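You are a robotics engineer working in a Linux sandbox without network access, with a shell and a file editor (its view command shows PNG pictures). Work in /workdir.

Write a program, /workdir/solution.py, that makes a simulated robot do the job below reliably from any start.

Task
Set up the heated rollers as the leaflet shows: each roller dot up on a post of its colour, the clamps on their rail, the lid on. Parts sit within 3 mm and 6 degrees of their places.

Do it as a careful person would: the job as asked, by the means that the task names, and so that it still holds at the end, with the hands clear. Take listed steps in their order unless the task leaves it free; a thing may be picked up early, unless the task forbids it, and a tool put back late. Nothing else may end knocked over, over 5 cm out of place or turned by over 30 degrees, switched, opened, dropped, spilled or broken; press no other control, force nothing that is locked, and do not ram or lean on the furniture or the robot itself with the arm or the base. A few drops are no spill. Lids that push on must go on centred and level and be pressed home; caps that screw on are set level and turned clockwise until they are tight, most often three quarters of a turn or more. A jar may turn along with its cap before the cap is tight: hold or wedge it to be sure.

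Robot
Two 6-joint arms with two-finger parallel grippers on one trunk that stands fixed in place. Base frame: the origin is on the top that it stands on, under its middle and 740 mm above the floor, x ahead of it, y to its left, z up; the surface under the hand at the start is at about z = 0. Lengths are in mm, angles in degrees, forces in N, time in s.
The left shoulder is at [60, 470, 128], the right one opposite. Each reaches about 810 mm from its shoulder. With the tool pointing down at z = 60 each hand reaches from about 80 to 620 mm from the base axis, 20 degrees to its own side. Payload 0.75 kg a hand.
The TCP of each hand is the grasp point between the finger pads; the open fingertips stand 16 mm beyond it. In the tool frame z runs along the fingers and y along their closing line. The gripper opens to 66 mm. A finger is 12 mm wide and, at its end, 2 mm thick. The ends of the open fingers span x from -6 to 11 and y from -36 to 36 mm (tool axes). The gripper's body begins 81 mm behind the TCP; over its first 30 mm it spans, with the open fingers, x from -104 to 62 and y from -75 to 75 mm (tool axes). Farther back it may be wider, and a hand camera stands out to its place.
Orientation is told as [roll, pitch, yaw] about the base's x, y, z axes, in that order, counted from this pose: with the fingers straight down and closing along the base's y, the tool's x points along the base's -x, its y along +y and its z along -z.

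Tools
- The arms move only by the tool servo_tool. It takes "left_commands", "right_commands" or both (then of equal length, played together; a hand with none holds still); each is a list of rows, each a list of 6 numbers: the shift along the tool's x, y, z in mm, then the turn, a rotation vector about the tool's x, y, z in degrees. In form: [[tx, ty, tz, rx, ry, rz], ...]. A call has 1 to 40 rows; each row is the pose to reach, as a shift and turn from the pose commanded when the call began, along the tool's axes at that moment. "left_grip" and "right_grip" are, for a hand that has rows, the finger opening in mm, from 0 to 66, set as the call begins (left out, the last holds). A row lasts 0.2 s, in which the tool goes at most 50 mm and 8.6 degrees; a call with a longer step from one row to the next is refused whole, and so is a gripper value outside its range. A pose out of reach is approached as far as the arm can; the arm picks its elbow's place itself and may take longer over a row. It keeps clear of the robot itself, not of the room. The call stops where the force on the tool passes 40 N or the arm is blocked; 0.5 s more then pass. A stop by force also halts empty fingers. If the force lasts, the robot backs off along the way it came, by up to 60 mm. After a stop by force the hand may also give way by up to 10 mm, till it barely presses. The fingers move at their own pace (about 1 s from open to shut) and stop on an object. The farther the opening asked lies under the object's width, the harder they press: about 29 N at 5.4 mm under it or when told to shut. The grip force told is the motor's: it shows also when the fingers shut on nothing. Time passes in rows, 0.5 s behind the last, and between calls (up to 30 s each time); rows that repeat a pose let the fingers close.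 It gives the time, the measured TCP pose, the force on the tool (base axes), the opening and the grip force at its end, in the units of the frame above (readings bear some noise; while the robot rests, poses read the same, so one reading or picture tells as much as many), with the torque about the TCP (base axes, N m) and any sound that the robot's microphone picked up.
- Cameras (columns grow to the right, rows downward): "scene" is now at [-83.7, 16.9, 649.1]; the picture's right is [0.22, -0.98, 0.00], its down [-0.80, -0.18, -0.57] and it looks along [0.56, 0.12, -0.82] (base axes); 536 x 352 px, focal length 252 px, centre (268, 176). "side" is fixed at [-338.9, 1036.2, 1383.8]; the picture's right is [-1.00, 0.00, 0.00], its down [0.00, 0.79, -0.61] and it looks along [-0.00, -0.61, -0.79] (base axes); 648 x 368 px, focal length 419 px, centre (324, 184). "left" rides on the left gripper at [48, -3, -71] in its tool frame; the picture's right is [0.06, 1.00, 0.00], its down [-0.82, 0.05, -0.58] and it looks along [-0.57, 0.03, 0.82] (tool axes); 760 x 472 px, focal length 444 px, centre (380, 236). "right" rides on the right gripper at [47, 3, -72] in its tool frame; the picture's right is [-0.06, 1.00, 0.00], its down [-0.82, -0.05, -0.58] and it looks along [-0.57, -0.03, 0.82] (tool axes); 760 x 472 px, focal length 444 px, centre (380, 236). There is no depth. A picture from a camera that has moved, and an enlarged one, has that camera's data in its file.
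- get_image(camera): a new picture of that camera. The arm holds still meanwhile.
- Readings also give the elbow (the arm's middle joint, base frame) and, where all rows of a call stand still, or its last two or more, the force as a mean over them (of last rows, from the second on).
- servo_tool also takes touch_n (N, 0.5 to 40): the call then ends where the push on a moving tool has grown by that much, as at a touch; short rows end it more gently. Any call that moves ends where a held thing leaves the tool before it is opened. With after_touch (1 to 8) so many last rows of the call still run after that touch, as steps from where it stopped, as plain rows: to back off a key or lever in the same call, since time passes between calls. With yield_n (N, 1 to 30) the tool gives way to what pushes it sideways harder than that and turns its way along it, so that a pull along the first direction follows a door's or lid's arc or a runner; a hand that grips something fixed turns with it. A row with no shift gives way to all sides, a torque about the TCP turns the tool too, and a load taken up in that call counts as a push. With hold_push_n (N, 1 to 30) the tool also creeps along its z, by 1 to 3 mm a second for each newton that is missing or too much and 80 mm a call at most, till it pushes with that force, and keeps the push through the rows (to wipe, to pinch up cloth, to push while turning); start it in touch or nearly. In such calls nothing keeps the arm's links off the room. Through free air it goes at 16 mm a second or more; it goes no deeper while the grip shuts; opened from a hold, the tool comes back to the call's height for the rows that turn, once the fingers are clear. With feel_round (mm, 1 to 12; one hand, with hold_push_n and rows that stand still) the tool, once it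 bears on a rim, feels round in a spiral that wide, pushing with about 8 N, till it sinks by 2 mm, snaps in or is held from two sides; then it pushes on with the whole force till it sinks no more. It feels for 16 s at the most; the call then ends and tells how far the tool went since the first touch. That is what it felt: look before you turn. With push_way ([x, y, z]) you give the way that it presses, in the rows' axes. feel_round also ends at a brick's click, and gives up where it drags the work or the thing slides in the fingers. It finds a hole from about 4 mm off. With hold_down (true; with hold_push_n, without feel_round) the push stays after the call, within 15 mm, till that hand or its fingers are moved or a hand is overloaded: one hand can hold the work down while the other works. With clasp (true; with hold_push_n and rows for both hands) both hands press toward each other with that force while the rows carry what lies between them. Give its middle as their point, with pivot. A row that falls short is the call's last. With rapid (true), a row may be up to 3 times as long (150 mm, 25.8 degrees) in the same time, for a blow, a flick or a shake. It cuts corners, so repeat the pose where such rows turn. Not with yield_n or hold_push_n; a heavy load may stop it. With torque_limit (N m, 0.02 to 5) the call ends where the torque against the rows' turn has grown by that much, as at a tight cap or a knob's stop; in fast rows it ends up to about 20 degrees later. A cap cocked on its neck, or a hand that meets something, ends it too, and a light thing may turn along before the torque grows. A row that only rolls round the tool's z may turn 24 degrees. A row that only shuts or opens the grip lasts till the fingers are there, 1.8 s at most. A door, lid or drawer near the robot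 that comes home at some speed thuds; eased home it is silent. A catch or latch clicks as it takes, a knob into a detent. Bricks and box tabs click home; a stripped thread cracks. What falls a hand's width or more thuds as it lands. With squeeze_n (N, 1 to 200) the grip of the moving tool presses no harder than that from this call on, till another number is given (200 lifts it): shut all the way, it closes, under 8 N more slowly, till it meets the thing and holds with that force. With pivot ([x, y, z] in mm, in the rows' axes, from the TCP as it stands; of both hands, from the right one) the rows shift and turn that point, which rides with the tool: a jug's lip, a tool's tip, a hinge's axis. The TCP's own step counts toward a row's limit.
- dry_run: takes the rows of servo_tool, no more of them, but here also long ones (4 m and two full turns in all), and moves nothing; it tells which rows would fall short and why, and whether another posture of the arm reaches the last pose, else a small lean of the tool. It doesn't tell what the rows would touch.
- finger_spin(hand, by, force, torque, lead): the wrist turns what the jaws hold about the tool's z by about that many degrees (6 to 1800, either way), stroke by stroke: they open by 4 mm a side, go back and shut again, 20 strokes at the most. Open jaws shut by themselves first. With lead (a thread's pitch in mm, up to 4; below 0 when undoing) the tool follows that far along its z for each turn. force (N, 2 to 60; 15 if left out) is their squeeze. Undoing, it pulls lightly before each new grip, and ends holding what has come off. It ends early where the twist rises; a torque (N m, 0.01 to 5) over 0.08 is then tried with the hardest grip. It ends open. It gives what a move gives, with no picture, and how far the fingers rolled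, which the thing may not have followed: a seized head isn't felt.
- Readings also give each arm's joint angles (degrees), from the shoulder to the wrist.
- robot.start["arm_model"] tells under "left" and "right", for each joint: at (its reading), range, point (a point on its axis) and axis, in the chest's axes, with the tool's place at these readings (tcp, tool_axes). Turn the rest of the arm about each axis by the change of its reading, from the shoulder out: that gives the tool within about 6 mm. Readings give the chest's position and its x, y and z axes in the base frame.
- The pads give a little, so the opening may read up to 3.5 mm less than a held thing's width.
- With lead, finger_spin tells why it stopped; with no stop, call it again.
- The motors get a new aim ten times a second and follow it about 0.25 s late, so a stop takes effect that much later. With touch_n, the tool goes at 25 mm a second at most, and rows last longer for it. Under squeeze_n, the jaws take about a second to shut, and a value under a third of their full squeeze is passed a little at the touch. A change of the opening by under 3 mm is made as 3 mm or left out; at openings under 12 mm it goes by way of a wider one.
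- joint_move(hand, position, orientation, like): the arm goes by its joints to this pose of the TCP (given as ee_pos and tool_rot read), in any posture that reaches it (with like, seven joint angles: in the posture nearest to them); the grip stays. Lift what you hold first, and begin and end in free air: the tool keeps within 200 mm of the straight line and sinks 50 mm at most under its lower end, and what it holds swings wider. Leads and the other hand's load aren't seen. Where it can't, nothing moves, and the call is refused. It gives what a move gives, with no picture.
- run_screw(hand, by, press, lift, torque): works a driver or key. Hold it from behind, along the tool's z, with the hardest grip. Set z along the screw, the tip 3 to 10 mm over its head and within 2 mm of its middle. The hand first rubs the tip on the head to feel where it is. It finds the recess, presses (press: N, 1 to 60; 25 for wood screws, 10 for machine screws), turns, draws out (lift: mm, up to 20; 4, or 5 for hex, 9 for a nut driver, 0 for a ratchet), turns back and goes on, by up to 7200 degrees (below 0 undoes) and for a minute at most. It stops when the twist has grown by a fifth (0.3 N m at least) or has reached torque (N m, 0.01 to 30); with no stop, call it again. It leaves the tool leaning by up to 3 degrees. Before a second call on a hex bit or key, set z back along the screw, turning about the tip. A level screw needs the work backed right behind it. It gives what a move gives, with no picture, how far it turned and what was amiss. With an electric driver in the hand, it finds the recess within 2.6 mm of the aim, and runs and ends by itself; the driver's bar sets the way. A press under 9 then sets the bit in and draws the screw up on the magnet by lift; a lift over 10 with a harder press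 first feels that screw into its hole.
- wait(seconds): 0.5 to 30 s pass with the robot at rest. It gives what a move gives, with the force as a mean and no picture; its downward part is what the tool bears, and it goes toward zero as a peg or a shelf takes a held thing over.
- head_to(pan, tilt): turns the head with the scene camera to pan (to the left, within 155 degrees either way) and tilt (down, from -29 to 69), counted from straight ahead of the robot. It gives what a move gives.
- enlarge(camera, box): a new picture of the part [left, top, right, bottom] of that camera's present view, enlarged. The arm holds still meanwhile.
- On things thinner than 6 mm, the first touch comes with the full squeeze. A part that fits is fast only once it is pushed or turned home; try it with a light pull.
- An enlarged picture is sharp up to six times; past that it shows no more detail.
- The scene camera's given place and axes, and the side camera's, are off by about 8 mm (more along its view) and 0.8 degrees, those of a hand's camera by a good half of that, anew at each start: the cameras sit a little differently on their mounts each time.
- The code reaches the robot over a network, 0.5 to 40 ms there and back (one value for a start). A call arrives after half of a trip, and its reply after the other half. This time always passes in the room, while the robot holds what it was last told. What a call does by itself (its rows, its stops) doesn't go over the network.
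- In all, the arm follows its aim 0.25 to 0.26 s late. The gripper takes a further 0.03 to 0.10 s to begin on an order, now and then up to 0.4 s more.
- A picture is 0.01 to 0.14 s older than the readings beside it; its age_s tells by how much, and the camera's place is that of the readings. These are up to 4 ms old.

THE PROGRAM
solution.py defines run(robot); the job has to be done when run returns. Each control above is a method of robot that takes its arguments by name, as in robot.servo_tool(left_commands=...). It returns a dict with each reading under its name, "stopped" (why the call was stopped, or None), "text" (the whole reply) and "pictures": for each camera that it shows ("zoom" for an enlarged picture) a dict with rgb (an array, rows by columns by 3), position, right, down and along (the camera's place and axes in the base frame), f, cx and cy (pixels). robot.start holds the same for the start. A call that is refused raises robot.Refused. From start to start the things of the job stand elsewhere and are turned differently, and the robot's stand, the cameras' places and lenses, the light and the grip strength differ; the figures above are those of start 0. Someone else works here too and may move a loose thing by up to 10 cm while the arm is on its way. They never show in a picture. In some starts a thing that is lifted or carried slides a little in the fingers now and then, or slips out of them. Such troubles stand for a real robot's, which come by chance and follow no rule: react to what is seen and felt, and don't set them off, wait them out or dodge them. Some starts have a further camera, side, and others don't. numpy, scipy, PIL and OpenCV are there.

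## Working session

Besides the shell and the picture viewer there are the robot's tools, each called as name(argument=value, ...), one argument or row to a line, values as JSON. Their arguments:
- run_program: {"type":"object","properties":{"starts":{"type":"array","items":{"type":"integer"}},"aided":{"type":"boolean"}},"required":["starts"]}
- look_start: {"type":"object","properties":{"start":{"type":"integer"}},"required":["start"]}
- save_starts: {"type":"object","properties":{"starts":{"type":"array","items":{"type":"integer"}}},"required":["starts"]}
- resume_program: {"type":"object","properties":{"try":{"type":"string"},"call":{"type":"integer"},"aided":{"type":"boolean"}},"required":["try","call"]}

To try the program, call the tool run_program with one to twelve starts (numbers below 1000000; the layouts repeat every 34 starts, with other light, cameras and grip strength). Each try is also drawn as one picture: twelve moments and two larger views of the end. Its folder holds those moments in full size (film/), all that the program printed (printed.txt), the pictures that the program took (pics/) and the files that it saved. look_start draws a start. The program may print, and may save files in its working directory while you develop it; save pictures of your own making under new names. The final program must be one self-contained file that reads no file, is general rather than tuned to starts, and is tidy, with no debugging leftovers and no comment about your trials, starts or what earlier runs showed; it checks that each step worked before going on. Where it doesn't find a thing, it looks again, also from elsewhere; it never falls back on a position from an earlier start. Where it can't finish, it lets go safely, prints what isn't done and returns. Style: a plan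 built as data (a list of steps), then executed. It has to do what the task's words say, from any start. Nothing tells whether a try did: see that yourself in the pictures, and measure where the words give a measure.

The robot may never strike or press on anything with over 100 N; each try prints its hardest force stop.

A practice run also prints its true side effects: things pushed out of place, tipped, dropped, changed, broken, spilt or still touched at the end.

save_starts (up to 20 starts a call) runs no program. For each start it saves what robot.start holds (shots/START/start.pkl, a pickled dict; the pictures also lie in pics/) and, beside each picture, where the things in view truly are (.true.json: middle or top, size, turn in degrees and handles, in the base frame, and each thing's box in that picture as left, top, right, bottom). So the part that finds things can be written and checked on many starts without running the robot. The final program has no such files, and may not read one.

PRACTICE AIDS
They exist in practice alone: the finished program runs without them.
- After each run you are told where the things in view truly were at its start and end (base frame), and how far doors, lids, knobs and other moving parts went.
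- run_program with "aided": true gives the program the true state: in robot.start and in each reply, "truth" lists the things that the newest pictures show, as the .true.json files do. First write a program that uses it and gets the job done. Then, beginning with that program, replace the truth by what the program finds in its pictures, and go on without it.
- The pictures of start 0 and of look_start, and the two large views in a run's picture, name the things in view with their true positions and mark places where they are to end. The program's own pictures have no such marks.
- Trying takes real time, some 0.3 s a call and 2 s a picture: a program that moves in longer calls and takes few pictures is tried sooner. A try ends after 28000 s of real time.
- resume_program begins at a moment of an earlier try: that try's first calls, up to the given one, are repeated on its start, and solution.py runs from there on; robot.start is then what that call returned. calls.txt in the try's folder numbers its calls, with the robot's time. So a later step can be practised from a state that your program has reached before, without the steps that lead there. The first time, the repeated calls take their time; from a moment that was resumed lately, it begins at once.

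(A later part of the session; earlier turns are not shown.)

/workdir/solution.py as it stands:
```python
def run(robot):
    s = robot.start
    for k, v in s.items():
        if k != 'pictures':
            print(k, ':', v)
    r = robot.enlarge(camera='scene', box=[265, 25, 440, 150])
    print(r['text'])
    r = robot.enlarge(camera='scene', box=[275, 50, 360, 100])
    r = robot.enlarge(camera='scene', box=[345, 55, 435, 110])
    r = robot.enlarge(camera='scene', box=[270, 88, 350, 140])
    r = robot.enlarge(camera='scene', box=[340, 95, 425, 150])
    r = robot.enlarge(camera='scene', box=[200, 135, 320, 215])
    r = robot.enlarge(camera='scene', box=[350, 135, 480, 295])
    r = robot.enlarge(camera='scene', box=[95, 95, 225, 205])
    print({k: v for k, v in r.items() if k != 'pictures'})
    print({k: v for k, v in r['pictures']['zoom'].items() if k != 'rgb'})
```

View /workdir/dev/m0.png

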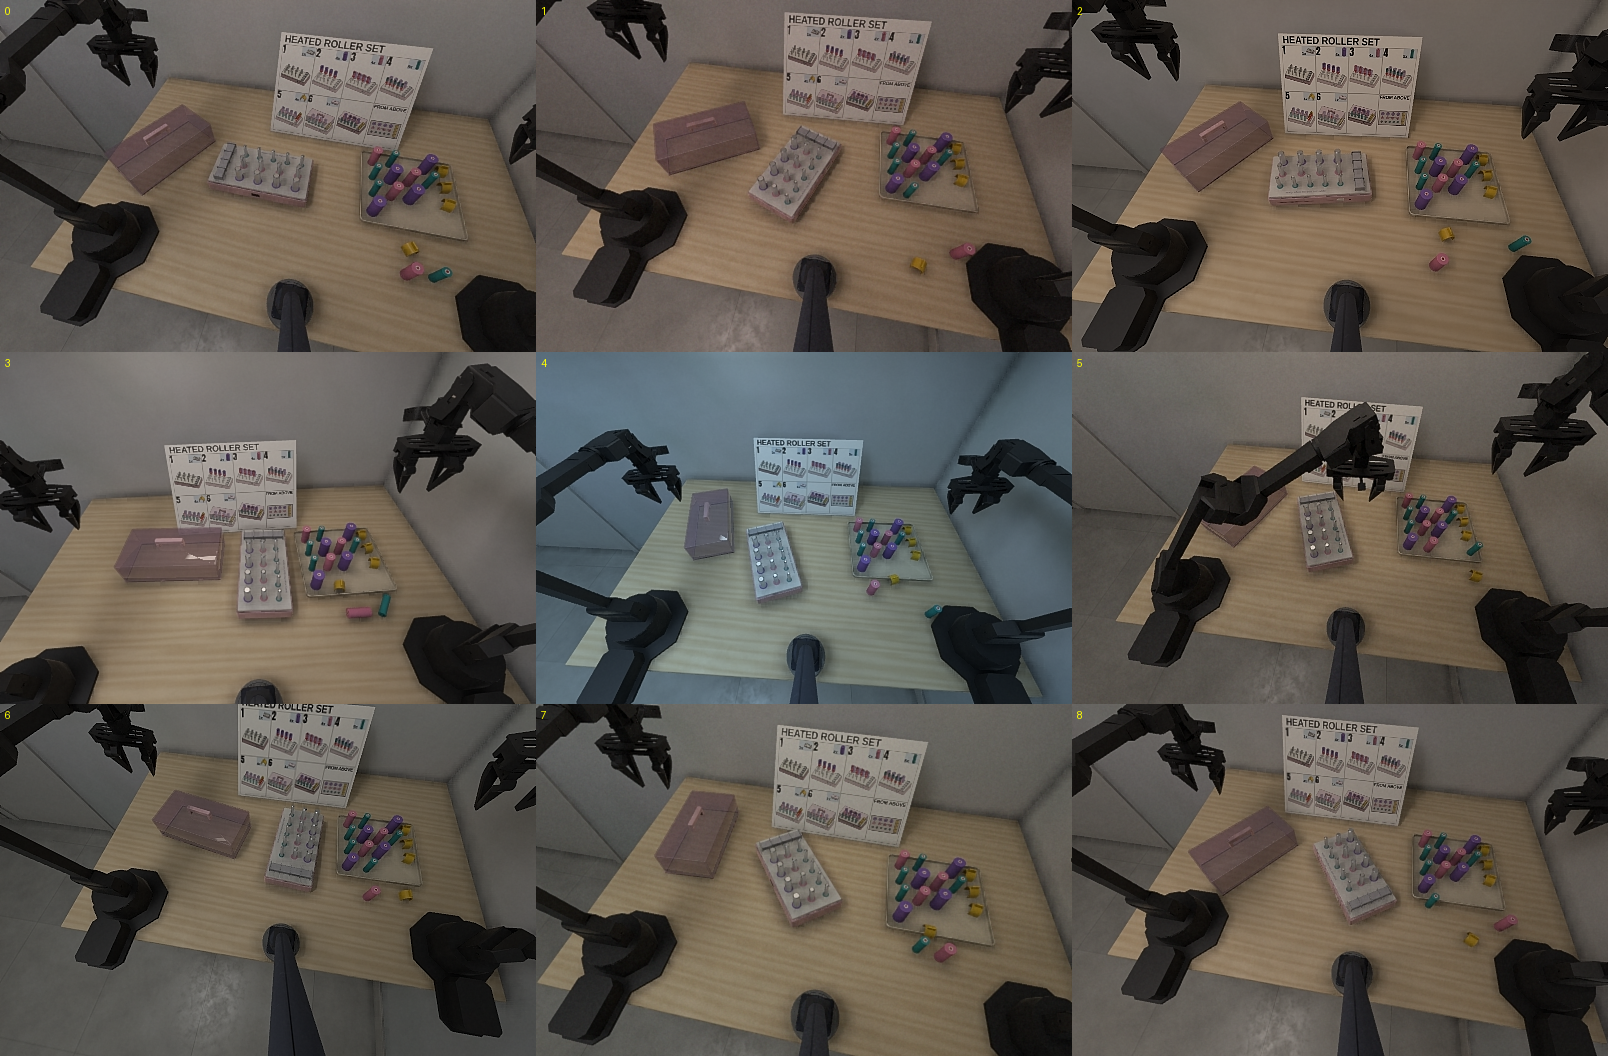

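View /workdir/dev/m1.png

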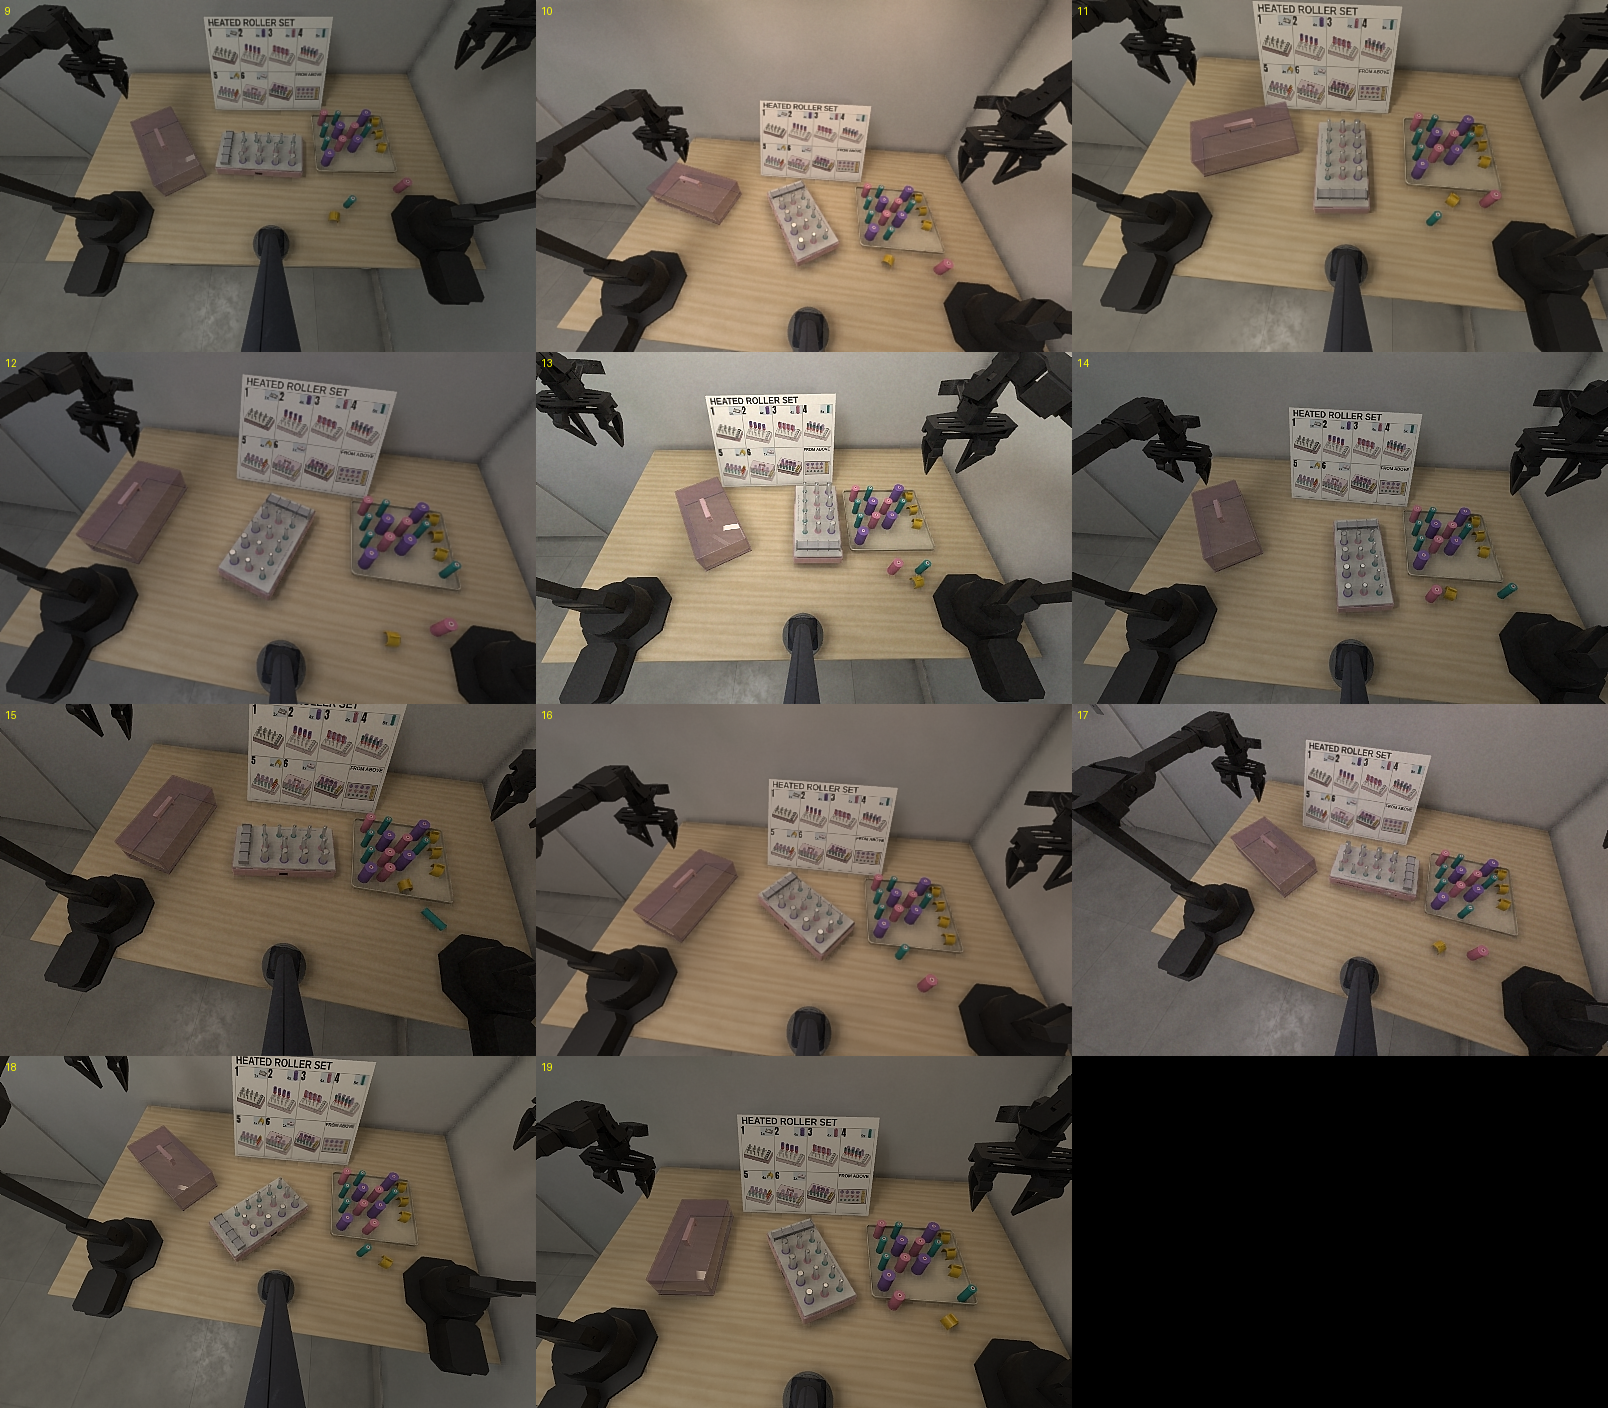

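```bash
cd /workdir; cat > dev/tab.py <<'EOF'
import json,glob
for s in range(20):
    allt={}
    for f in glob.glob(f'shots/{s}/pics/*.true.json'):
        for x in json.load(open(f))['things']:
            allt[(x['name'],tuple(x['centre']))]=x
    out=[]
    for k,x in allt.items():
        if 'heater' in x['name']: continue
        if 'hair' in x['name'] and x['yaw']==90 and x['tilt']==0 and x['centre'][2]==35:
            if x['name'].startswith('large') and x['centre'][0]<300: out.append(('TRAY',x['centre']))
            continue
        out.append((x['name'].split()[1][:4] if 'hair' in x['name'] else x['name'][-5:],[int(v) for v in x['centre']],int(x['yaw']),x['tilt']))
    print(s,len(allt),out)
EOF
python3 dev/tab.py; python3 -c "
import json
d=json.load(open('/workdir/shots/3/pics/000_scene.true.json'))
print(d.keys())
for x in d['things']: print(x)
" | grep -v "35.0\]"; python3 -c "import cv2,scipy,numpy;print(cv2.__version__,scipy.__version__,numpy.__version__)"; pip list 2>/dev/null | head -40
```

```text
0 16 [('TRAY', [281.0, -185.0, 35.0]), ('pink', [128, -263, 31], 52, 0), ('teal', [133, -325, 31], -175, 0), ('clamp', [191, -275, 19], -62, 0), ('clamp', [339, -383, 23], -15, 0)]
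1 16 [('TRAY', [281.0, -185.0, 35.0]), ('pink', [121, -345, 31], -145, 0), ('teal', [267, -229, 35], 85, 0), ('clamp', [74, -248, 19], 66, 0), ('clamp', [339, -383, 23], -15, 0)]
2 16 [('TRAY', [281.0, -185.0, 35.0]), ('pink', [114, -209, 31], -132, 0), ('teal', [182, -413, 31], -147, 0), ('clamp', [196, -246, 19], 106, 0), ('clamp', [339, -383, 23], -15, 0)]
3 16 [('TRAY', [281.0, -185.0, 35.0]), ('pink', [187, -281, 13], -3, 89), ('teal', [201, -361, 10], 53, 89), ('clamp', [266, -251, 23], -105, 0), ('clamp', [339, -383, 23], -15, 0)]
4 16 [('TRAY', [281.0, -185.0, 35.0]), ('pink', [198, -205, 31], 25, 0), ('teal', [133, -371, 31], 152, 0), ('clamp', [238, -283, 21], 19, 8), ('clamp', [339, -383, 23], -15, 0)]
5 16 [('TRAY', [281.0, -185.0, 35.0]), ('pink', [276, -250, 35], 22, 0), ('teal', [277, -389, 35], -70, 0), ('clamp', [196, -385, 19], 164, 0), ('clamp', [339, -383, 23], -15, 0)]
6 16 [('TRAY', [281.0, -185.0, 35.0]), ('pink', [183, -249, 31], -159, 0), ('teal', [278, -248, 35], 31, 0), ('clamp', [203, -364, 19], -83, 0), ('clamp', [339, -383, 23], -15, 0)]
7 16 [('TRAY', [282.0, -181.0, 35.0]), ('pink', [192, -280, 31], 124, 0), ('teal', [201, -224, 31], -137, 0), ('clamp', [251, -253, 21], -4, 8), ('clamp', [339, -379, 23], -15, 0)]
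8 16 [('TRAY', [281.0, -185.0, 35.0]), ('pink', [194, -397, 31], 164, 0), ('teal', [230, -201, 31], 62, 0), ('clamp', [141, -309, 19], 151, 0), ('clamp', [339, -383, 23], -15, 0)]
9 16 [('TRAY', [281.0, -185.0, 35.0]), ('pink', [184, -409, 31], -78, 0), ('teal', [127, -236, 31], -81, 0), ('clamp', [85, -191, 19], 76, 0), ('clamp', [339, -383, 23], -15, 0)]
10 16 [('TRAY', [281.0, -185.0, 35.0]), ('pink', [191, -383, 31], -82, 0), ('teal', [282, -240, 35], -67, 0), ('clamp', [201, -232, 19], -122, 0), ('clamp', [339, -383, 23], -15, 0)]
11 16 [('TRAY', [281.0, -185.0, 35.0]), ('pink', [209, -368, 31], -175, 0), ('teal', [139, -214, 31], 156, 0), ('clamp', [207, -278, 19], 145, 0), ('clamp', [339, -383, 23], -15, 0)]
12 16 [('TRAY', [281.0, -185.0, 35.0]), ('pink', [137, -345, 31], 177, 0), ('teal', [283, -386, 35], -17, 0), ('clamp', [99, -237, 19], -177, 0), ('clamp', [339, -383, 23], -15, 0)]
13 16 [('TRAY', [281.0, -185.0, 35.0]), ('pink', [178, -268, 31], 14, 0), ('teal', [176, -349, 31], -68, 0), ('clamp', [139, -329, 19], -167, 0), ('clamp', [339, -383, 23], -15, 0)]
14 16 [('TRAY', [281.0, -185.0, 35.0]), ('pink', [183, -208, 31], -79, 0), ('teal', [208, -405, 31], 15, 0), ('clamp', [198, -261, 19], 160, 0), ('clamp', [339, -383, 23], -15, 0)]
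15 16 [('TRAY', [281.0, -185.0, 35.0]), ('pink', [290, -234, 35], -21, 0), ('teal', [190, -362, 10], 136, 89), ('clamp', [271, -295, 23], -75, 0), ('clamp', [339, -383, 23], -15, 0)]
16 16 [('TRAY', [281.0, -185.0, 35.0]), ('pink', [138, -288, 31], -74, 0), ('teal', [217, -236, 31], -3, 0), ('clamp', [281, -383, 23], 0, 0), ('clamp', [339, -383, 23], -15, 0)]
17 16 [('TRAY', [281.0, -185.0, 35.0]), ('pink', [151, -293, 31], -43, 0), ('teal', [267, -261, 35], 134, 0), ('clamp', [146, -199, 19], 44, 0), ('clamp', [339, -383, 23], -15, 0)]
18 16 [('TRAY', [231.0, -185.0, 35.0]), ('TRAY', [289.0, -285.0, 35.0]), ('pink', [225, -264, 35], -41, 0), ('teal', [146, -243, 31], 149, 0), ('clamp', [128, -315, 19], -24, 0), ('clamp', [289, -383, 23], -15, 0)]
19 16 [('TRAY', [281.0, -185.0, 35.0]), ('pink', [229, -205, 31], 26, 0), ('teal', [260, -384, 35], 39, 0), ('clamp', [195, -335, 19], -59, 0), ('clamp', [339, -383, 23], -15, 0)]
dict_keys(['time_s', 'things'])
{'name': 'roller heater', 'centre': [339.0, -35.0, 47.0], 'size': [286.0, 148.0, 94.0], 'yaw': -3.0, 'tilt': 0, 'foot_top_z': [0.0, 94.0], 'box': [236, 178, 293, 267]}
{'name': 'medium pink hair roller', 'centre': [187.0, -281.0, 13.0], 'size': [27.0, 27.0, 62.0], 'yaw': -3.0, 'tilt': 89, 'foot_top_z': [-4.0, 31.0], 'box': [346, 255, 372, 266]}
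{'name': 'small teal hair roller', 'centre': [201.0, -361.0, 10.0], 'size': [21.0, 21.0, 62.0], 'yaw': 53.0, 'tilt': 89, 'foot_top_z': [-3.0, 24.0], 'box': [378, 242, 391, 265]}
{'name': 'yellow roller clamp', 'centre': [266.0, -251.0, 23.0], 'size': [30.0, 26.0, 38.0], 'yaw': -105.0, 'tilt': 0, 'foot_top_z': [4.0, 42.0], 'box': [334, 227, 345, 241]}
{'name': 'yellow roller clamp', 'centre': [339.0, -383.0, 23.0], 'size': [30.0, 26.0, 38.0], 'yaw': -15.0, 'tilt': 0, 'foot_top_z': [4.0, 42.0], 'box': [368, 205, 380, 217]}
4.12.0 1.16.1 2.3.5
```

```bash
cd /workdir; cat > dev/lib0.py <<'EOF'
import pickle, time
import numpy as np
from scipy.spatial.transform import Rotation as Rot
R0 = np.diag([-1., 1., -1.])
def rpy2R(rpy): return Rot.from_euler('xyz', rpy, degrees=True).as_matrix() @ R0
def R2rpy(R): return Rot.from_matrix(R @ R0).as_euler('xyz', degrees=True)
def down(yaw, lean=0.0):
    return Rot.from_euler('z', yaw, degrees=True).as_matrix() @ Rot.from_euler('y', -lean, degrees=True).as_matrix() @ R0
class B:
    def __init__(s, robot):
        s.r = robot; s.last = dict(robot.start); s.log = []
    def call(s, name, tag='', **kw):
        r = getattr(s.r, name)(**kw)
        s.last.update({k: v for k, v in r.items()})
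        rec = {k: v for k, v in s.last.items() if k not in ('arm_model',)}
        rec['pictures'] = r.get('pictures', {})
        rec['call'] = (name, tag, kw)
        s.log.append(rec)
        return r
    def pose(s, h): return np.array(s.last[h + '_ee_pos']), rpy2R(s.last[h + '_tool_rot'])
    def rel(s, h, dp, dR=None, step=30., astep=6., hold=0, **kw):
        p, R = s.pose(h)
        t = R.T @ np.asarray(dp, float)
        w = np.zeros(3) if dR is None else Rot.from_matrix(R.T @ dR @ R).as_rotvec(degrees=True)
        n = int(max(1, np.ceil(np.linalg.norm(t) / step), np.ceil(np.linalg.norm(w) / astep)))
        rows = [list(np.r_[t, w] * (i + 1) / n) for i in range(n)]
        rows += [rows[-1]] * hold
        return s.call('servo_tool', **{h + '_commands': rows}, **kw)
    def goto(s, h, P, Rt, **kw):
        p, R = s.pose(h)
        r = s.rel(h, np.asarray(P) - p, Rt @ R.T, **kw)
        p, R = s.pose(h)
        print(h, 'goto', np.round(P, 1), 'err', np.round(p - P, 1), np.round(Rot.from_matrix(R @ Rt.T).as_rotvec(degrees=True), 1), 'F', r[h + '_force'], r['stopped'], 't', r['time_s'], list(r['pictures']))
        return r
    def pic(s, cam, tag=''): return s.call('get_image', tag, camera=cam)['pictures'][cam]
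    def save(s): pickle.dump(s.log, open('log.pkl', 'wb'))
EOF
cat > dev/e1.py <<'EOF'
def run(robot):
    b = B(robot)
    t0=time.time()
    r = b.goto('left', [329, 200, 260], down(-45)); print(r['text']); print(time.time()-t0)
    b.goto('left', [329, 200, 260], down(-45)); b.goto('left', [329, 200, 260], down(-45))
    b.pic('left'); print(time.time()-t0)
    for P,R in [([300,250,230],down(-90)),([300,200,200],down(-90)),([280,160,220],down(0)),([330,260,150],down(-90)),([300,250,150],down(0)),([330,330,200],down(-90,30)),([240,230,180],down(-20,35))]:
        b.goto('left',P,R); b.goto('left',P,R); b.pic('left')
    b.goto('left',[300,420,300],down(0)); b.pic('left')
    for P,R in [([191,-275,150],down(0)),([191,-275,110],down(28)),([191,-275,110],down(-62)),([300,-280,250],down(30))]:
        b.goto('right',P,R); b.goto('right',P,R); b.pic('right')
    b.call('enlarge',camera='scene', box=[270, 98, 345, 140])
    b.call('enlarge',camera='scene', box=[332, 100, 407, 145])
    print(time.time()-t0)
    b.save()
EOF
cat dev/lib0.py dev/e1.py > solution.py
```

```text
(no output)
```

run_program(
  starts=[0],
)

```text
start 0: the program ran to its end; ended at 47 s after 41 calls; force stops 0; side effects: none; picture: runs/003_start0/film.png
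truly, at the start (base frame, mm): roller heater middle [329.0, 140.0, 47.0], turned 89.0 degrees; large purple hair roller middle [281.0, -185.0, 35.0], turned 90.0 degrees; large purple hair roller middle [397.0, -235.0, 35.0], turned 90.0 degrees; large purple hair roller middle [339.0, -285.0, 35.0], turned 90.0 degrees; large purple hair roller middle [455.0, -335.0, 35.0], turned 90.0 degrees; medium pink hair roller middle [455.0, -185.0, 35.0], turned 90.0 degrees; medium pink hair roller middle [339.0, -235.0, 35.0], turned 90.0 degrees; medium pink hair roller middle [397.0, -285.0, 35.0], turned 90.0 degrees; medium pink hair roller middle [128.0, -263.0, 31.0], turned 52.0 degrees; small teal hair roller middle [339.0, -185.0, 35.0], turned 90.0 degrees; small teal hair roller middle [455.0, -235.0, 35.0], turned 90.0 degrees; small teal hair roller middle [133.0, -325.0, 31.0], turned -175.0 degrees; small teal hair roller middle [397.0, -335.0, 35.0], turned 90.0 degrees; small teal hair roller middle [397.0, -185.0, 35.0], turned 90.0 degrees; yellow roller clamp middle [191.0, -275.0, 19.0], turned -62.0 degrees; yellow roller clamp middle [339.0, -383.0, 23.0], turned -15.0 degrees
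truly, at the end (base frame, mm): roller heater middle [329.0, 140.0, 47.0], turned 89.0 degrees; large purple hair roller middle [281.0, -185.0, 35.0], turned 90.0 degrees; large purple hair roller middle [397.0, -235.0, 35.0], turned 90.0 degrees; large purple hair roller middle [339.0, -285.0, 35.0], turned 90.0 degrees; large purple hair roller middle [455.0, -335.0, 35.0], turned 90.0 degrees; medium pink hair roller middle [455.0, -185.0, 35.0], turned 90.0 degrees; medium pink hair roller middle [339.0, -235.0, 35.0], turned 90.0 degrees; medium pink hair roller middle [397.0, -285.0, 35.0], turned 90.0 degrees; medium pink hair roller middle [128.0, -263.0, 31.0], turned 52.0 degrees; small teal hair roller middle [339.0, -185.0, 35.0], turned 90.0 degrees; small teal hair roller middle [455.0, -235.0, 35.0], turned 90.0 degrees; small teal hair roller middle [133.0, -325.0, 31.0], turned -175.0 degrees; small teal hair roller middle [397.0, -335.0, 35.0], turned 90.0 degrees; small teal hair roller middle [397.0, -185.0, 35.0], turned 90.0 degrees; yellow roller clamp middle [191.0, -275.0, 19.0], turned -62.0 degrees; yellow roller clamp middle [339.0, -383.0, 23.0], turned -15.0 degrees
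0.1  0.1] F [-2.2, 3.2, -2.0] None t 4.1 []
2.8007404804229736
left goto [300 250 230] err [ 0.  -6.3 -0.1] [-0.2  0.1 -0.5] F [2.3, -2.9, 1.9] None t 6.2 []
left goto [300 250 230] err [ 0.3 -1.  -0.4] [-0.4 -0.1 -0.3] F [2.1, -4.4, 1.5] None t 6.9 []
left goto [300 200 200] err [-0.5  7.6 -0.9] [ 0.   0.1 -0.2] F [-2.1, 2.9, -2.0] None t 7.8 []
left goto [300 200 200] err [ 0.4 -0.9 -0.2] [ 0.1 -0.2 -0. ] F [-2.8, 3.0, -1.5] None t 8.6 []
left goto [280 160 220] err [ 0.4 -1.   0.5] [0.3 0.  0.2] F [-1.8, 3.5, -2.3] None t 12.3 []
left goto [280 160 220] err [ 0.7 -1.4  0.5] [ 0.2 -0.1  0.3] F [-0.4, 1.5, 0.0] None t 13.0 []
left goto [330 260 150] err [-1.6 -5.1 -1.4] [-0.3  0.2 -0.5] F [3.0, -3.6, 1.1] None t 16.9 []
left goto [330 260 150] err [ 1.2 -0.9 -0.6] [-0.4  0.1 -0.1] F [2.9, -3.5, -0.5] None t 17.7 []
left goto [300 250 150] err [3.4 3.4 0.8] [ 0.2 -0.2  0.1] F [2.3, -2.7, 0.7] None t 21.4 []
left goto [300 250 150] err [-0.7  0.3  0. ] [ 0.3 -0.1  0.2] F [3.0, -2.0, 0.2] None t 22.1 []
left goto [330 330 200] err [-7.5 -1.  -1.5] [-0.5  0.3  0.2] F [-3.8, 0.1, -1.1] None t 25.8 []
left goto [330 330 200] err [0.3 0.1 0.9] [-0.3  0.2 -0.3] F [-3.0, 0.9, -1.6] None t 26.8 []
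left goto [240 230 180] err [ 4.3  5.6 -4.3] [ 0.7 -0.6 -0. ] F [-0.6, 3.9, -2.3] None t 29.7 []
left goto [240 230 180] err [2.2 0.6 0.5] [ 0.3 -0.2  0.4] F [0.7, 3.2, -1.2] None t 30.4 []
left goto [300 420 300] err [-3.2 -5.3 -3.2] [-0.8  0.6 -0.2] F [-2.9, 0.2, -2.7] None t 32.5 []
right goto [ 191 -275  150] err [ 30.6 -35.6  25. ] [-0.4  0.8 -1.1] F [-0.9, -1.2, -2.5] stopped in row 7 (right hand): the arm was blocked; the commanded pose is now the measured one t 34.5 []
right goto [ 191 -275  150] err [ 29.6 -29.1  20.6] [-0.1  0.3 -2.5] F [-0.3, 0.8, -1.8] stopped in row 2 (right hand): the arm was blocked; the commanded pose is now the measured one t 35.4 []
right goto [ 191 -275  110] err [4.2 0.6 6.6] [ 0.5 -0.7 -0.8] F [0.6, 0.7, 1.6] None t 37.2 []
right goto [ 191 -275  110] err [ 0.4 -0.4 -0.2] [-0.  -0.1 -0.2] F [1.1, 0.4, 1.7] None t 37.9 []
right goto [ 191 -275  110] err [-1.3 -0.3 -2.9] [-0.3  0.2  0.9] F [0.9, 0.7, 0.6] None t 41.4 []
right goto [ 191 -275  110] err [-2.4 -0.1 -2.8] [-0.3  0.4  0.3] F [0.9, 1.8, -1.2] None t 42.1 []
right goto [ 300 -280  250] err [-2.  -2.2 -1.6] [ 0.1  0.3 -0.5] F [-3.0, -1.5, -3.0] None t 45.9 []
right goto [ 300 -280  250] err [ 0.9 -1.4  1. ] [ 0.1  0.  -0.3] F [-3.6, -2.7, -2.8] None t 46.6 []
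32.72539496421814
```

```bash
cd /workdir; ls runs/003_start0 runs/003_start0/pics | grep -v json | tr '\n' ' '; head -32 runs/003_start0/printed.txt; cat > dev/grid.py <<'EOF'
import sys
from PIL import Image, ImageDraw
out, cols, scale = sys.argv[1], int(sys.argv[2]), float(sys.argv[3])
ims=[]
for f in sys.argv[4:]:
    im=Image.open(f).convert('RGB'); im=im.resize((int(im.size[0]*scale),int(im.size[1]*scale)),Image.LANCZOS)
    ImageDraw.Draw(im).text((4,4),f.split('/')[-1],fill=(255,255,0)); ims.append(im)
W,H=max(i.size[0] for i in ims),max(i.size[1] for i in ims)
M=Image.new('RGB',(W*cols,H*((len(ims)+cols-1)//cols)))
for i,im in enumerate(ims): M.paste(im,(W*(i%cols),H*(i//cols)))
M.save(out)
EOF
python3 dev/grid.py dev/g.png 2 1 $(ls runs/003_start0/pics/*left.png | tail -n +2 | head -6);  python3 dev/grid.py dev/g2.png 2 1 $(ls runs/003_start0/pics/*left.png | tail -n 2) $(ls runs/003_start0/pics/*right.png | tail -n 4)
```

```text
runs/003_start0: calls.txt film film.png log.pkl pics printed.txt solution.py  runs/003_start0/pics: 000_left.png 000_right.png 000_scene.png 000_side.png 004_left.png 008_left.png 011_left.png 015_left.png 019_left.png 022_left.png 026_left.png 029_left.png 032_left.png 035_right.png 039_right.png 042_right.png 046_right.png 047_zoom.png 048_zoom.png left goto [329 200 260] err [ 0.4  2.6 -1.8] [0.8 0.  0.6] F [-3.1, 2.1, -2.6] None t 2.6 []
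time_s: 2.6
left_ee_pos: [329.4, 202.6, 258.2]
left_tool_rot: [0.6, 0.6, -44.4]
left_force: [-3.1, 2.1, -2.6]
left_torque: [-0.02, 0.01, 0.04]
left_gripper_width: 65.9
left_grasp_force: 0.0
left_joint angles: [45.1, 4.7, 0.0, 78.4, -0.6, 97.5, 0.6]
left_elbow: [118.9, 411.0, 422.1]
right_ee_pos: [313.1, -407.0, 256.9]
right_tool_rot: [-0.4, 1.0, -0.1]
right_force: [-0.2, -0.2, 0.4]
right_torque: [0.02, 0.04, 0.0]
right_gripper_width: 65.9
right_grasp_force: 0.1
right_joint angles: [14.0, -17.7, 0.0, 102.9, -0.1, 95.8, 14.1]
right_elbow: [26.9, -478.1, 431.8]
left joints allow a turn about the tool's z of: [170.0, -170.0]
chest position: [0.0, -0.1, 127.9]
chest axes: [[1.0, 0.0, 0.0], [0.0, 1.0, 0.0], [0.0, 0.0, 1.0]]
head pan, tilt: [12.5, 54.9]
1.4316132068634033
left goto [329 200 260] err [ 0.3  0.7 -1. ] [0.3 0.  0.1] F [-3.3, 2.0, -1.0] None t 3.4 []
left goto [329 200 260] err [0.7 0.6 0. ] [ 0.1 -0.1  0.1] F [-2.2, 3.2, -2.0] None t 4.1 []
2.8007404804229736
left goto [300 250 230] err [ 0.  -6.3 -0.1] [-0.2  0.1 -0.5] F [2.3, -2.9, 1.9] None t 6.2 []
left goto [300 250 230] err [ 0.3 -1.  -0.4] [-0.4 -0.1 -0.3] F [2.1, -4.4, 1.5] None t 6.9 []
left goto [300 200 200] err [-0.5  7.6 -0.9] [ 0.   0.1 -0.2] F [-2.1, 2.9, -2.0] None t 7.8 []
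left goto [300 200 200] err [ 0.4 -0.9 -0.2] [ 0.1 -0.2 -0. ] F [-2.8, 3.0, -1.5] None t 8.6 []
left goto [280 160 220] err [ 0.4 -1.   0.5] [0.3 0.  0.2] F [-1.8, 3.5, -2.3] None t 12.3 []
left goto [280 160 220] err [ 0.7 -1.4  0.5] [ 0.2 -0.1  0.3] F [-0.4, 1.5, 0.0] None t 13.0 []
```

View /workdir/dev/g.png

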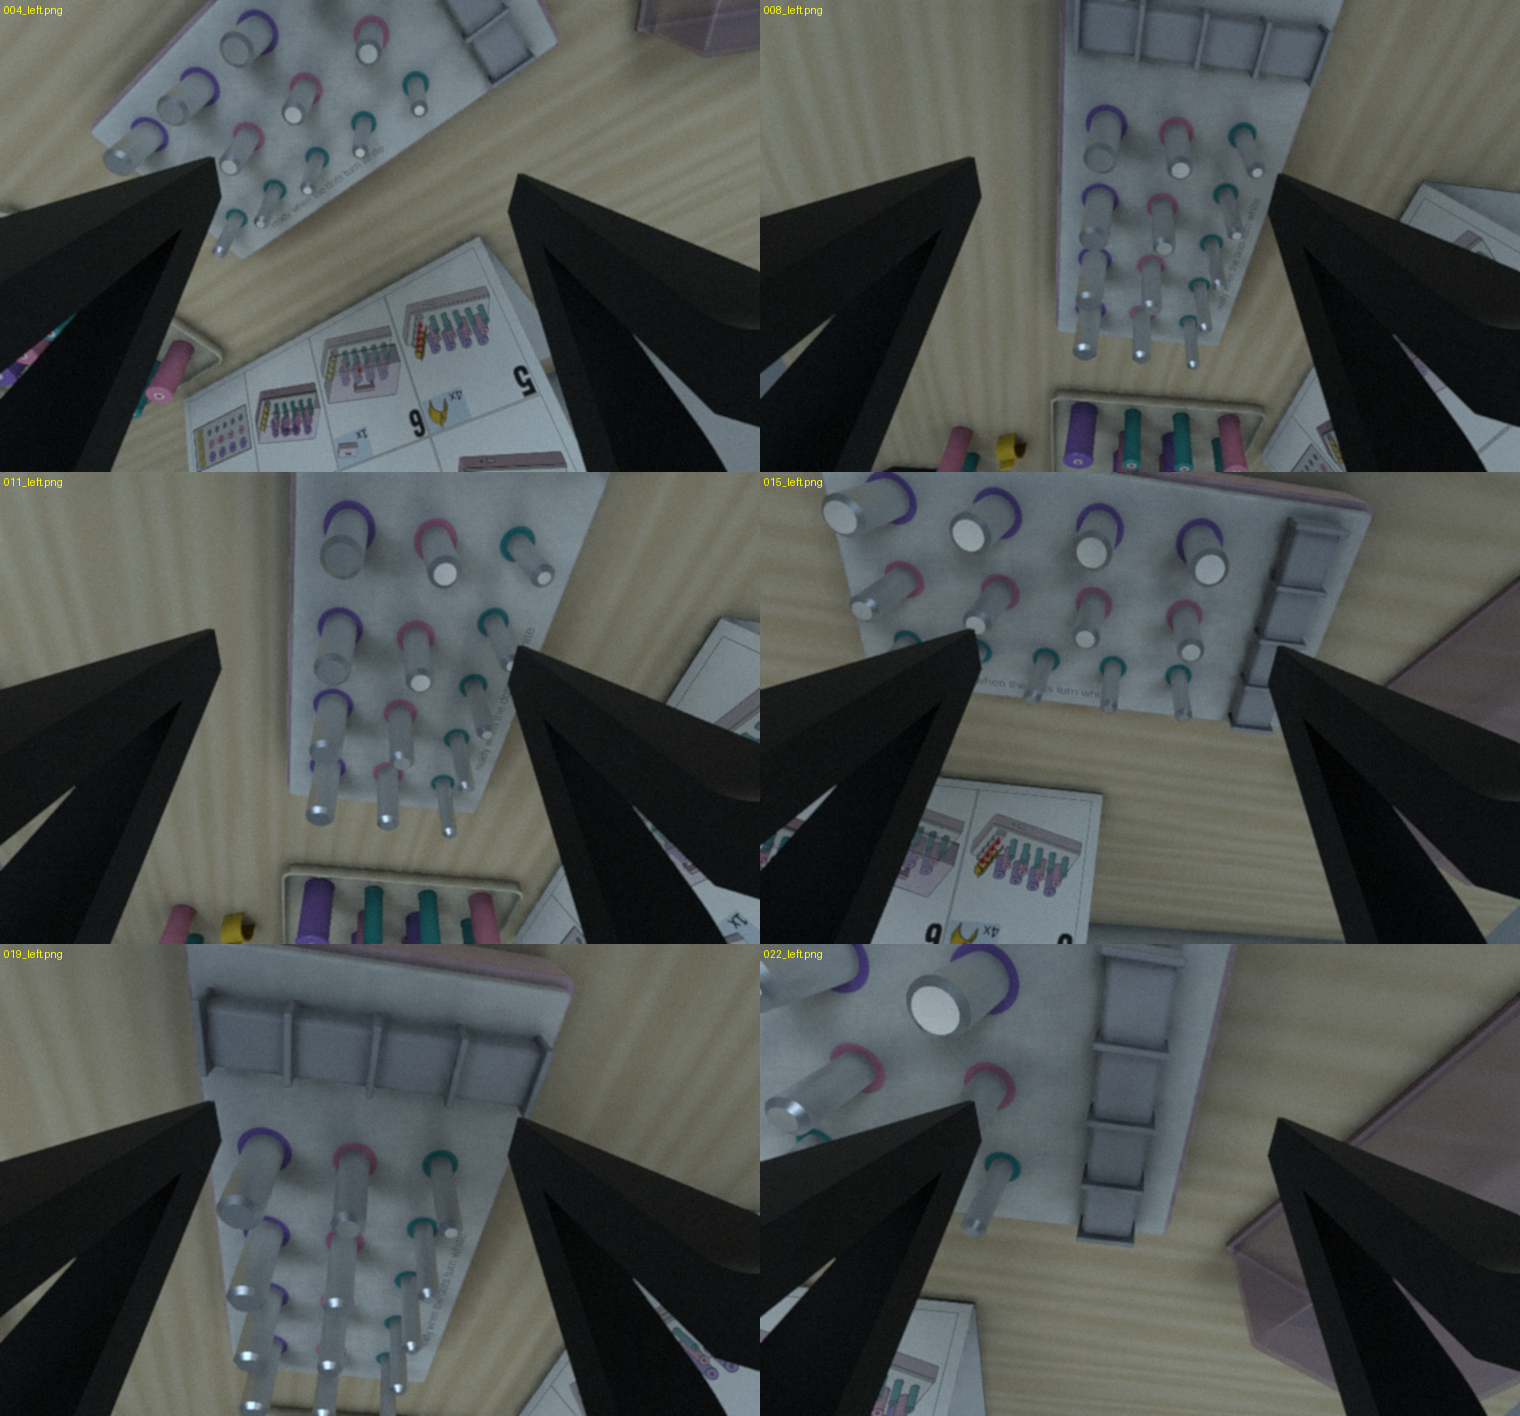

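View /workdir/dev/g2.png

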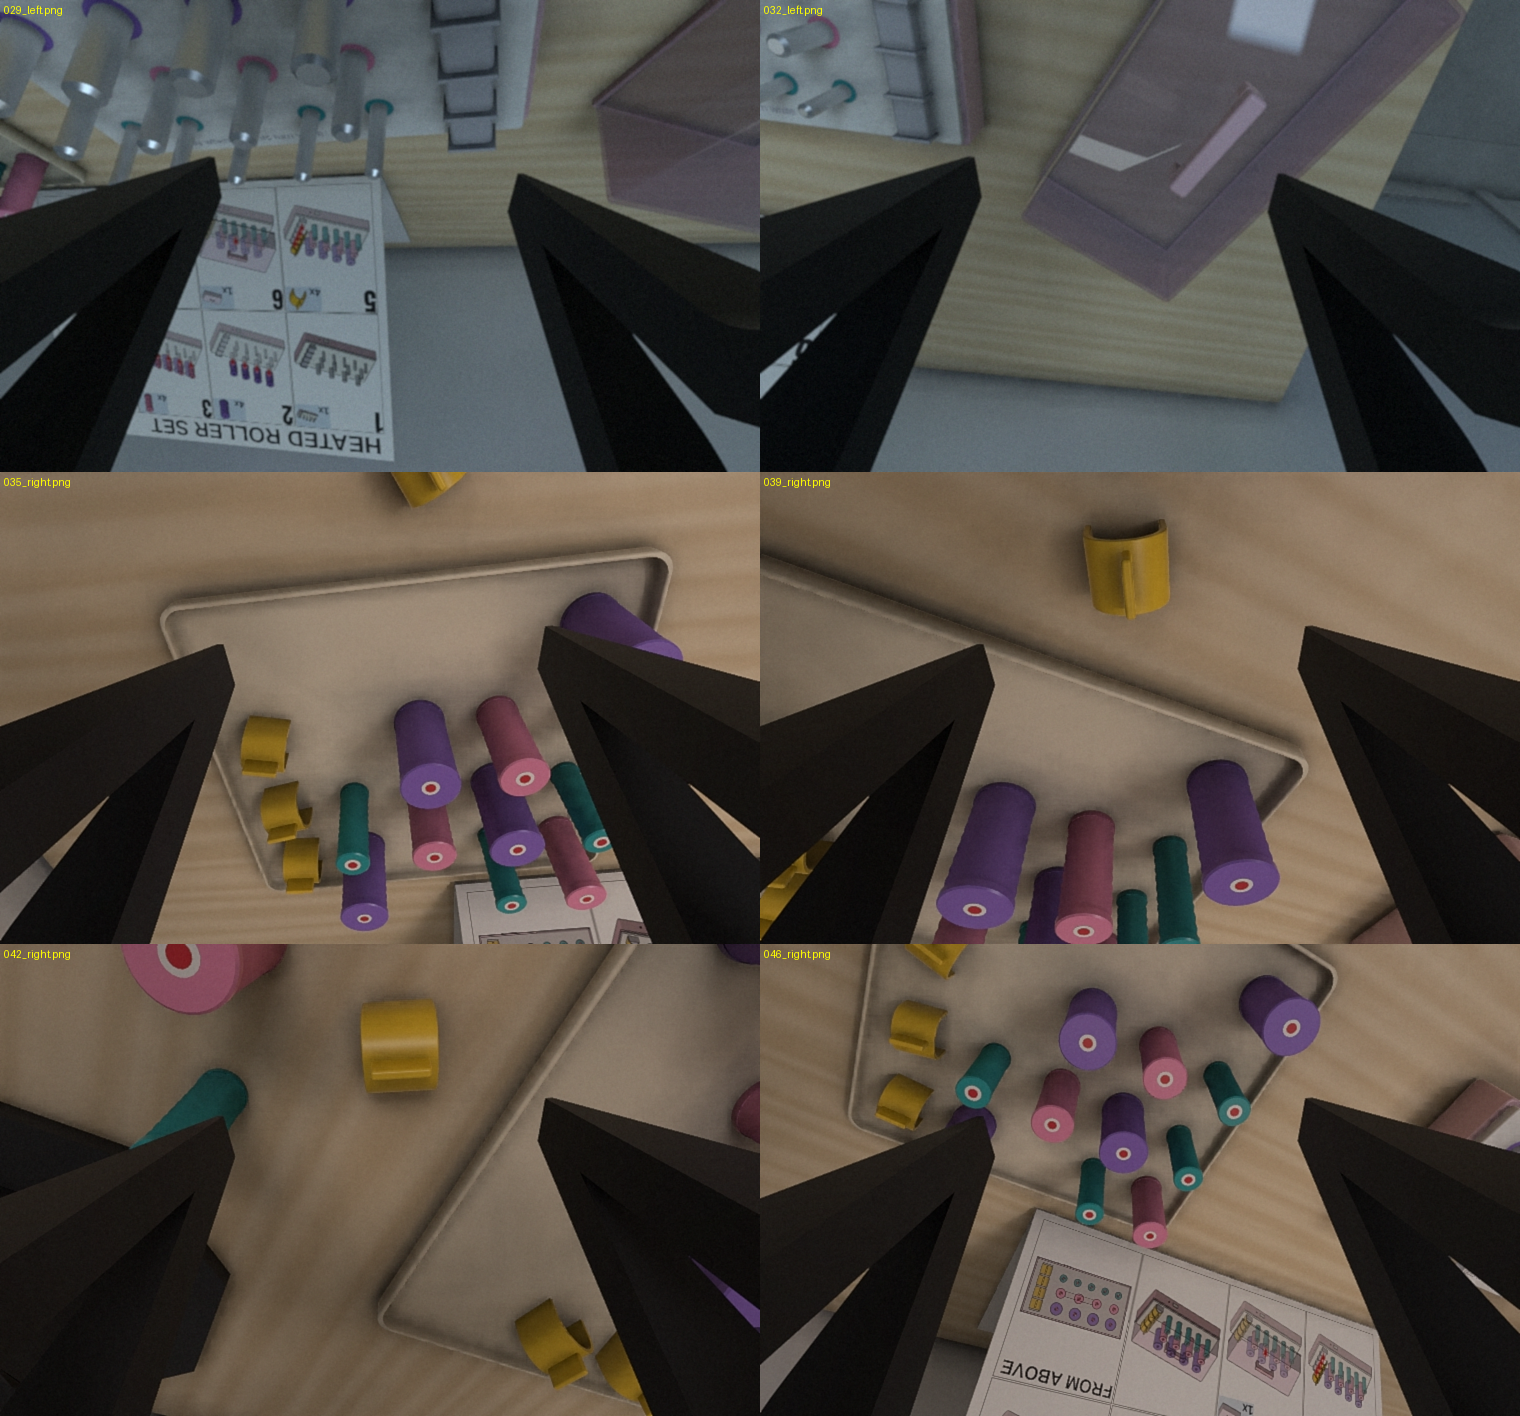

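```bash
cd /workdir; python3 dev/grid.py dev/g.png 2 1.4 runs/003_start0/pics/047_zoom.png runs/003_start0/pics/048_zoom.png; cat runs/003_start0/calls.txt | cut -c1-220 | sed -n '1,3p;30,34p'
```

```text
1 2.6 s servo_tool
2 3.4 s servo_tool
3 4.1 s servo_tool
30 35.4 s get_image
31 37.2 s servo_tool
32 37.9 s servo_tool
33 37.9 s get_image
34 41.4 s servo_tool
```

View /workdir/dev/g.png

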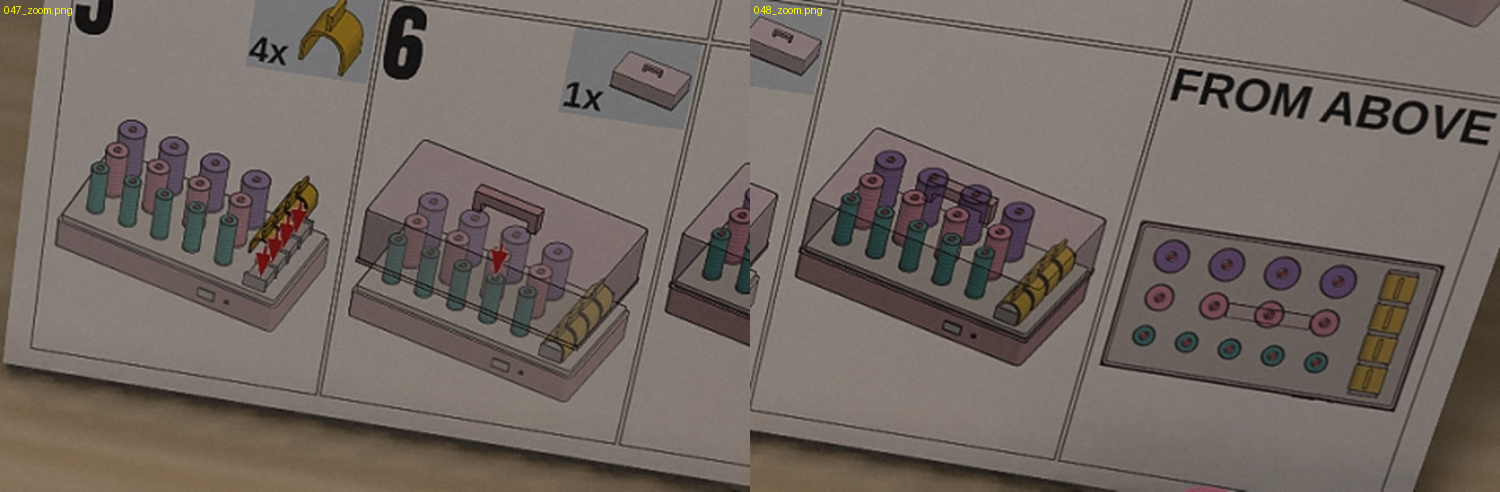

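```bash
cd /workdir; python3 dev/grid.py dev/g.png 5 0.42 $(for s in $(seq 0 19); do echo shots/$s/pics/000_right.png; done) $(for s in $(seq 0 19); do echo shots/$s/pics/000_left.png; done)
```

```text
(no output)
```

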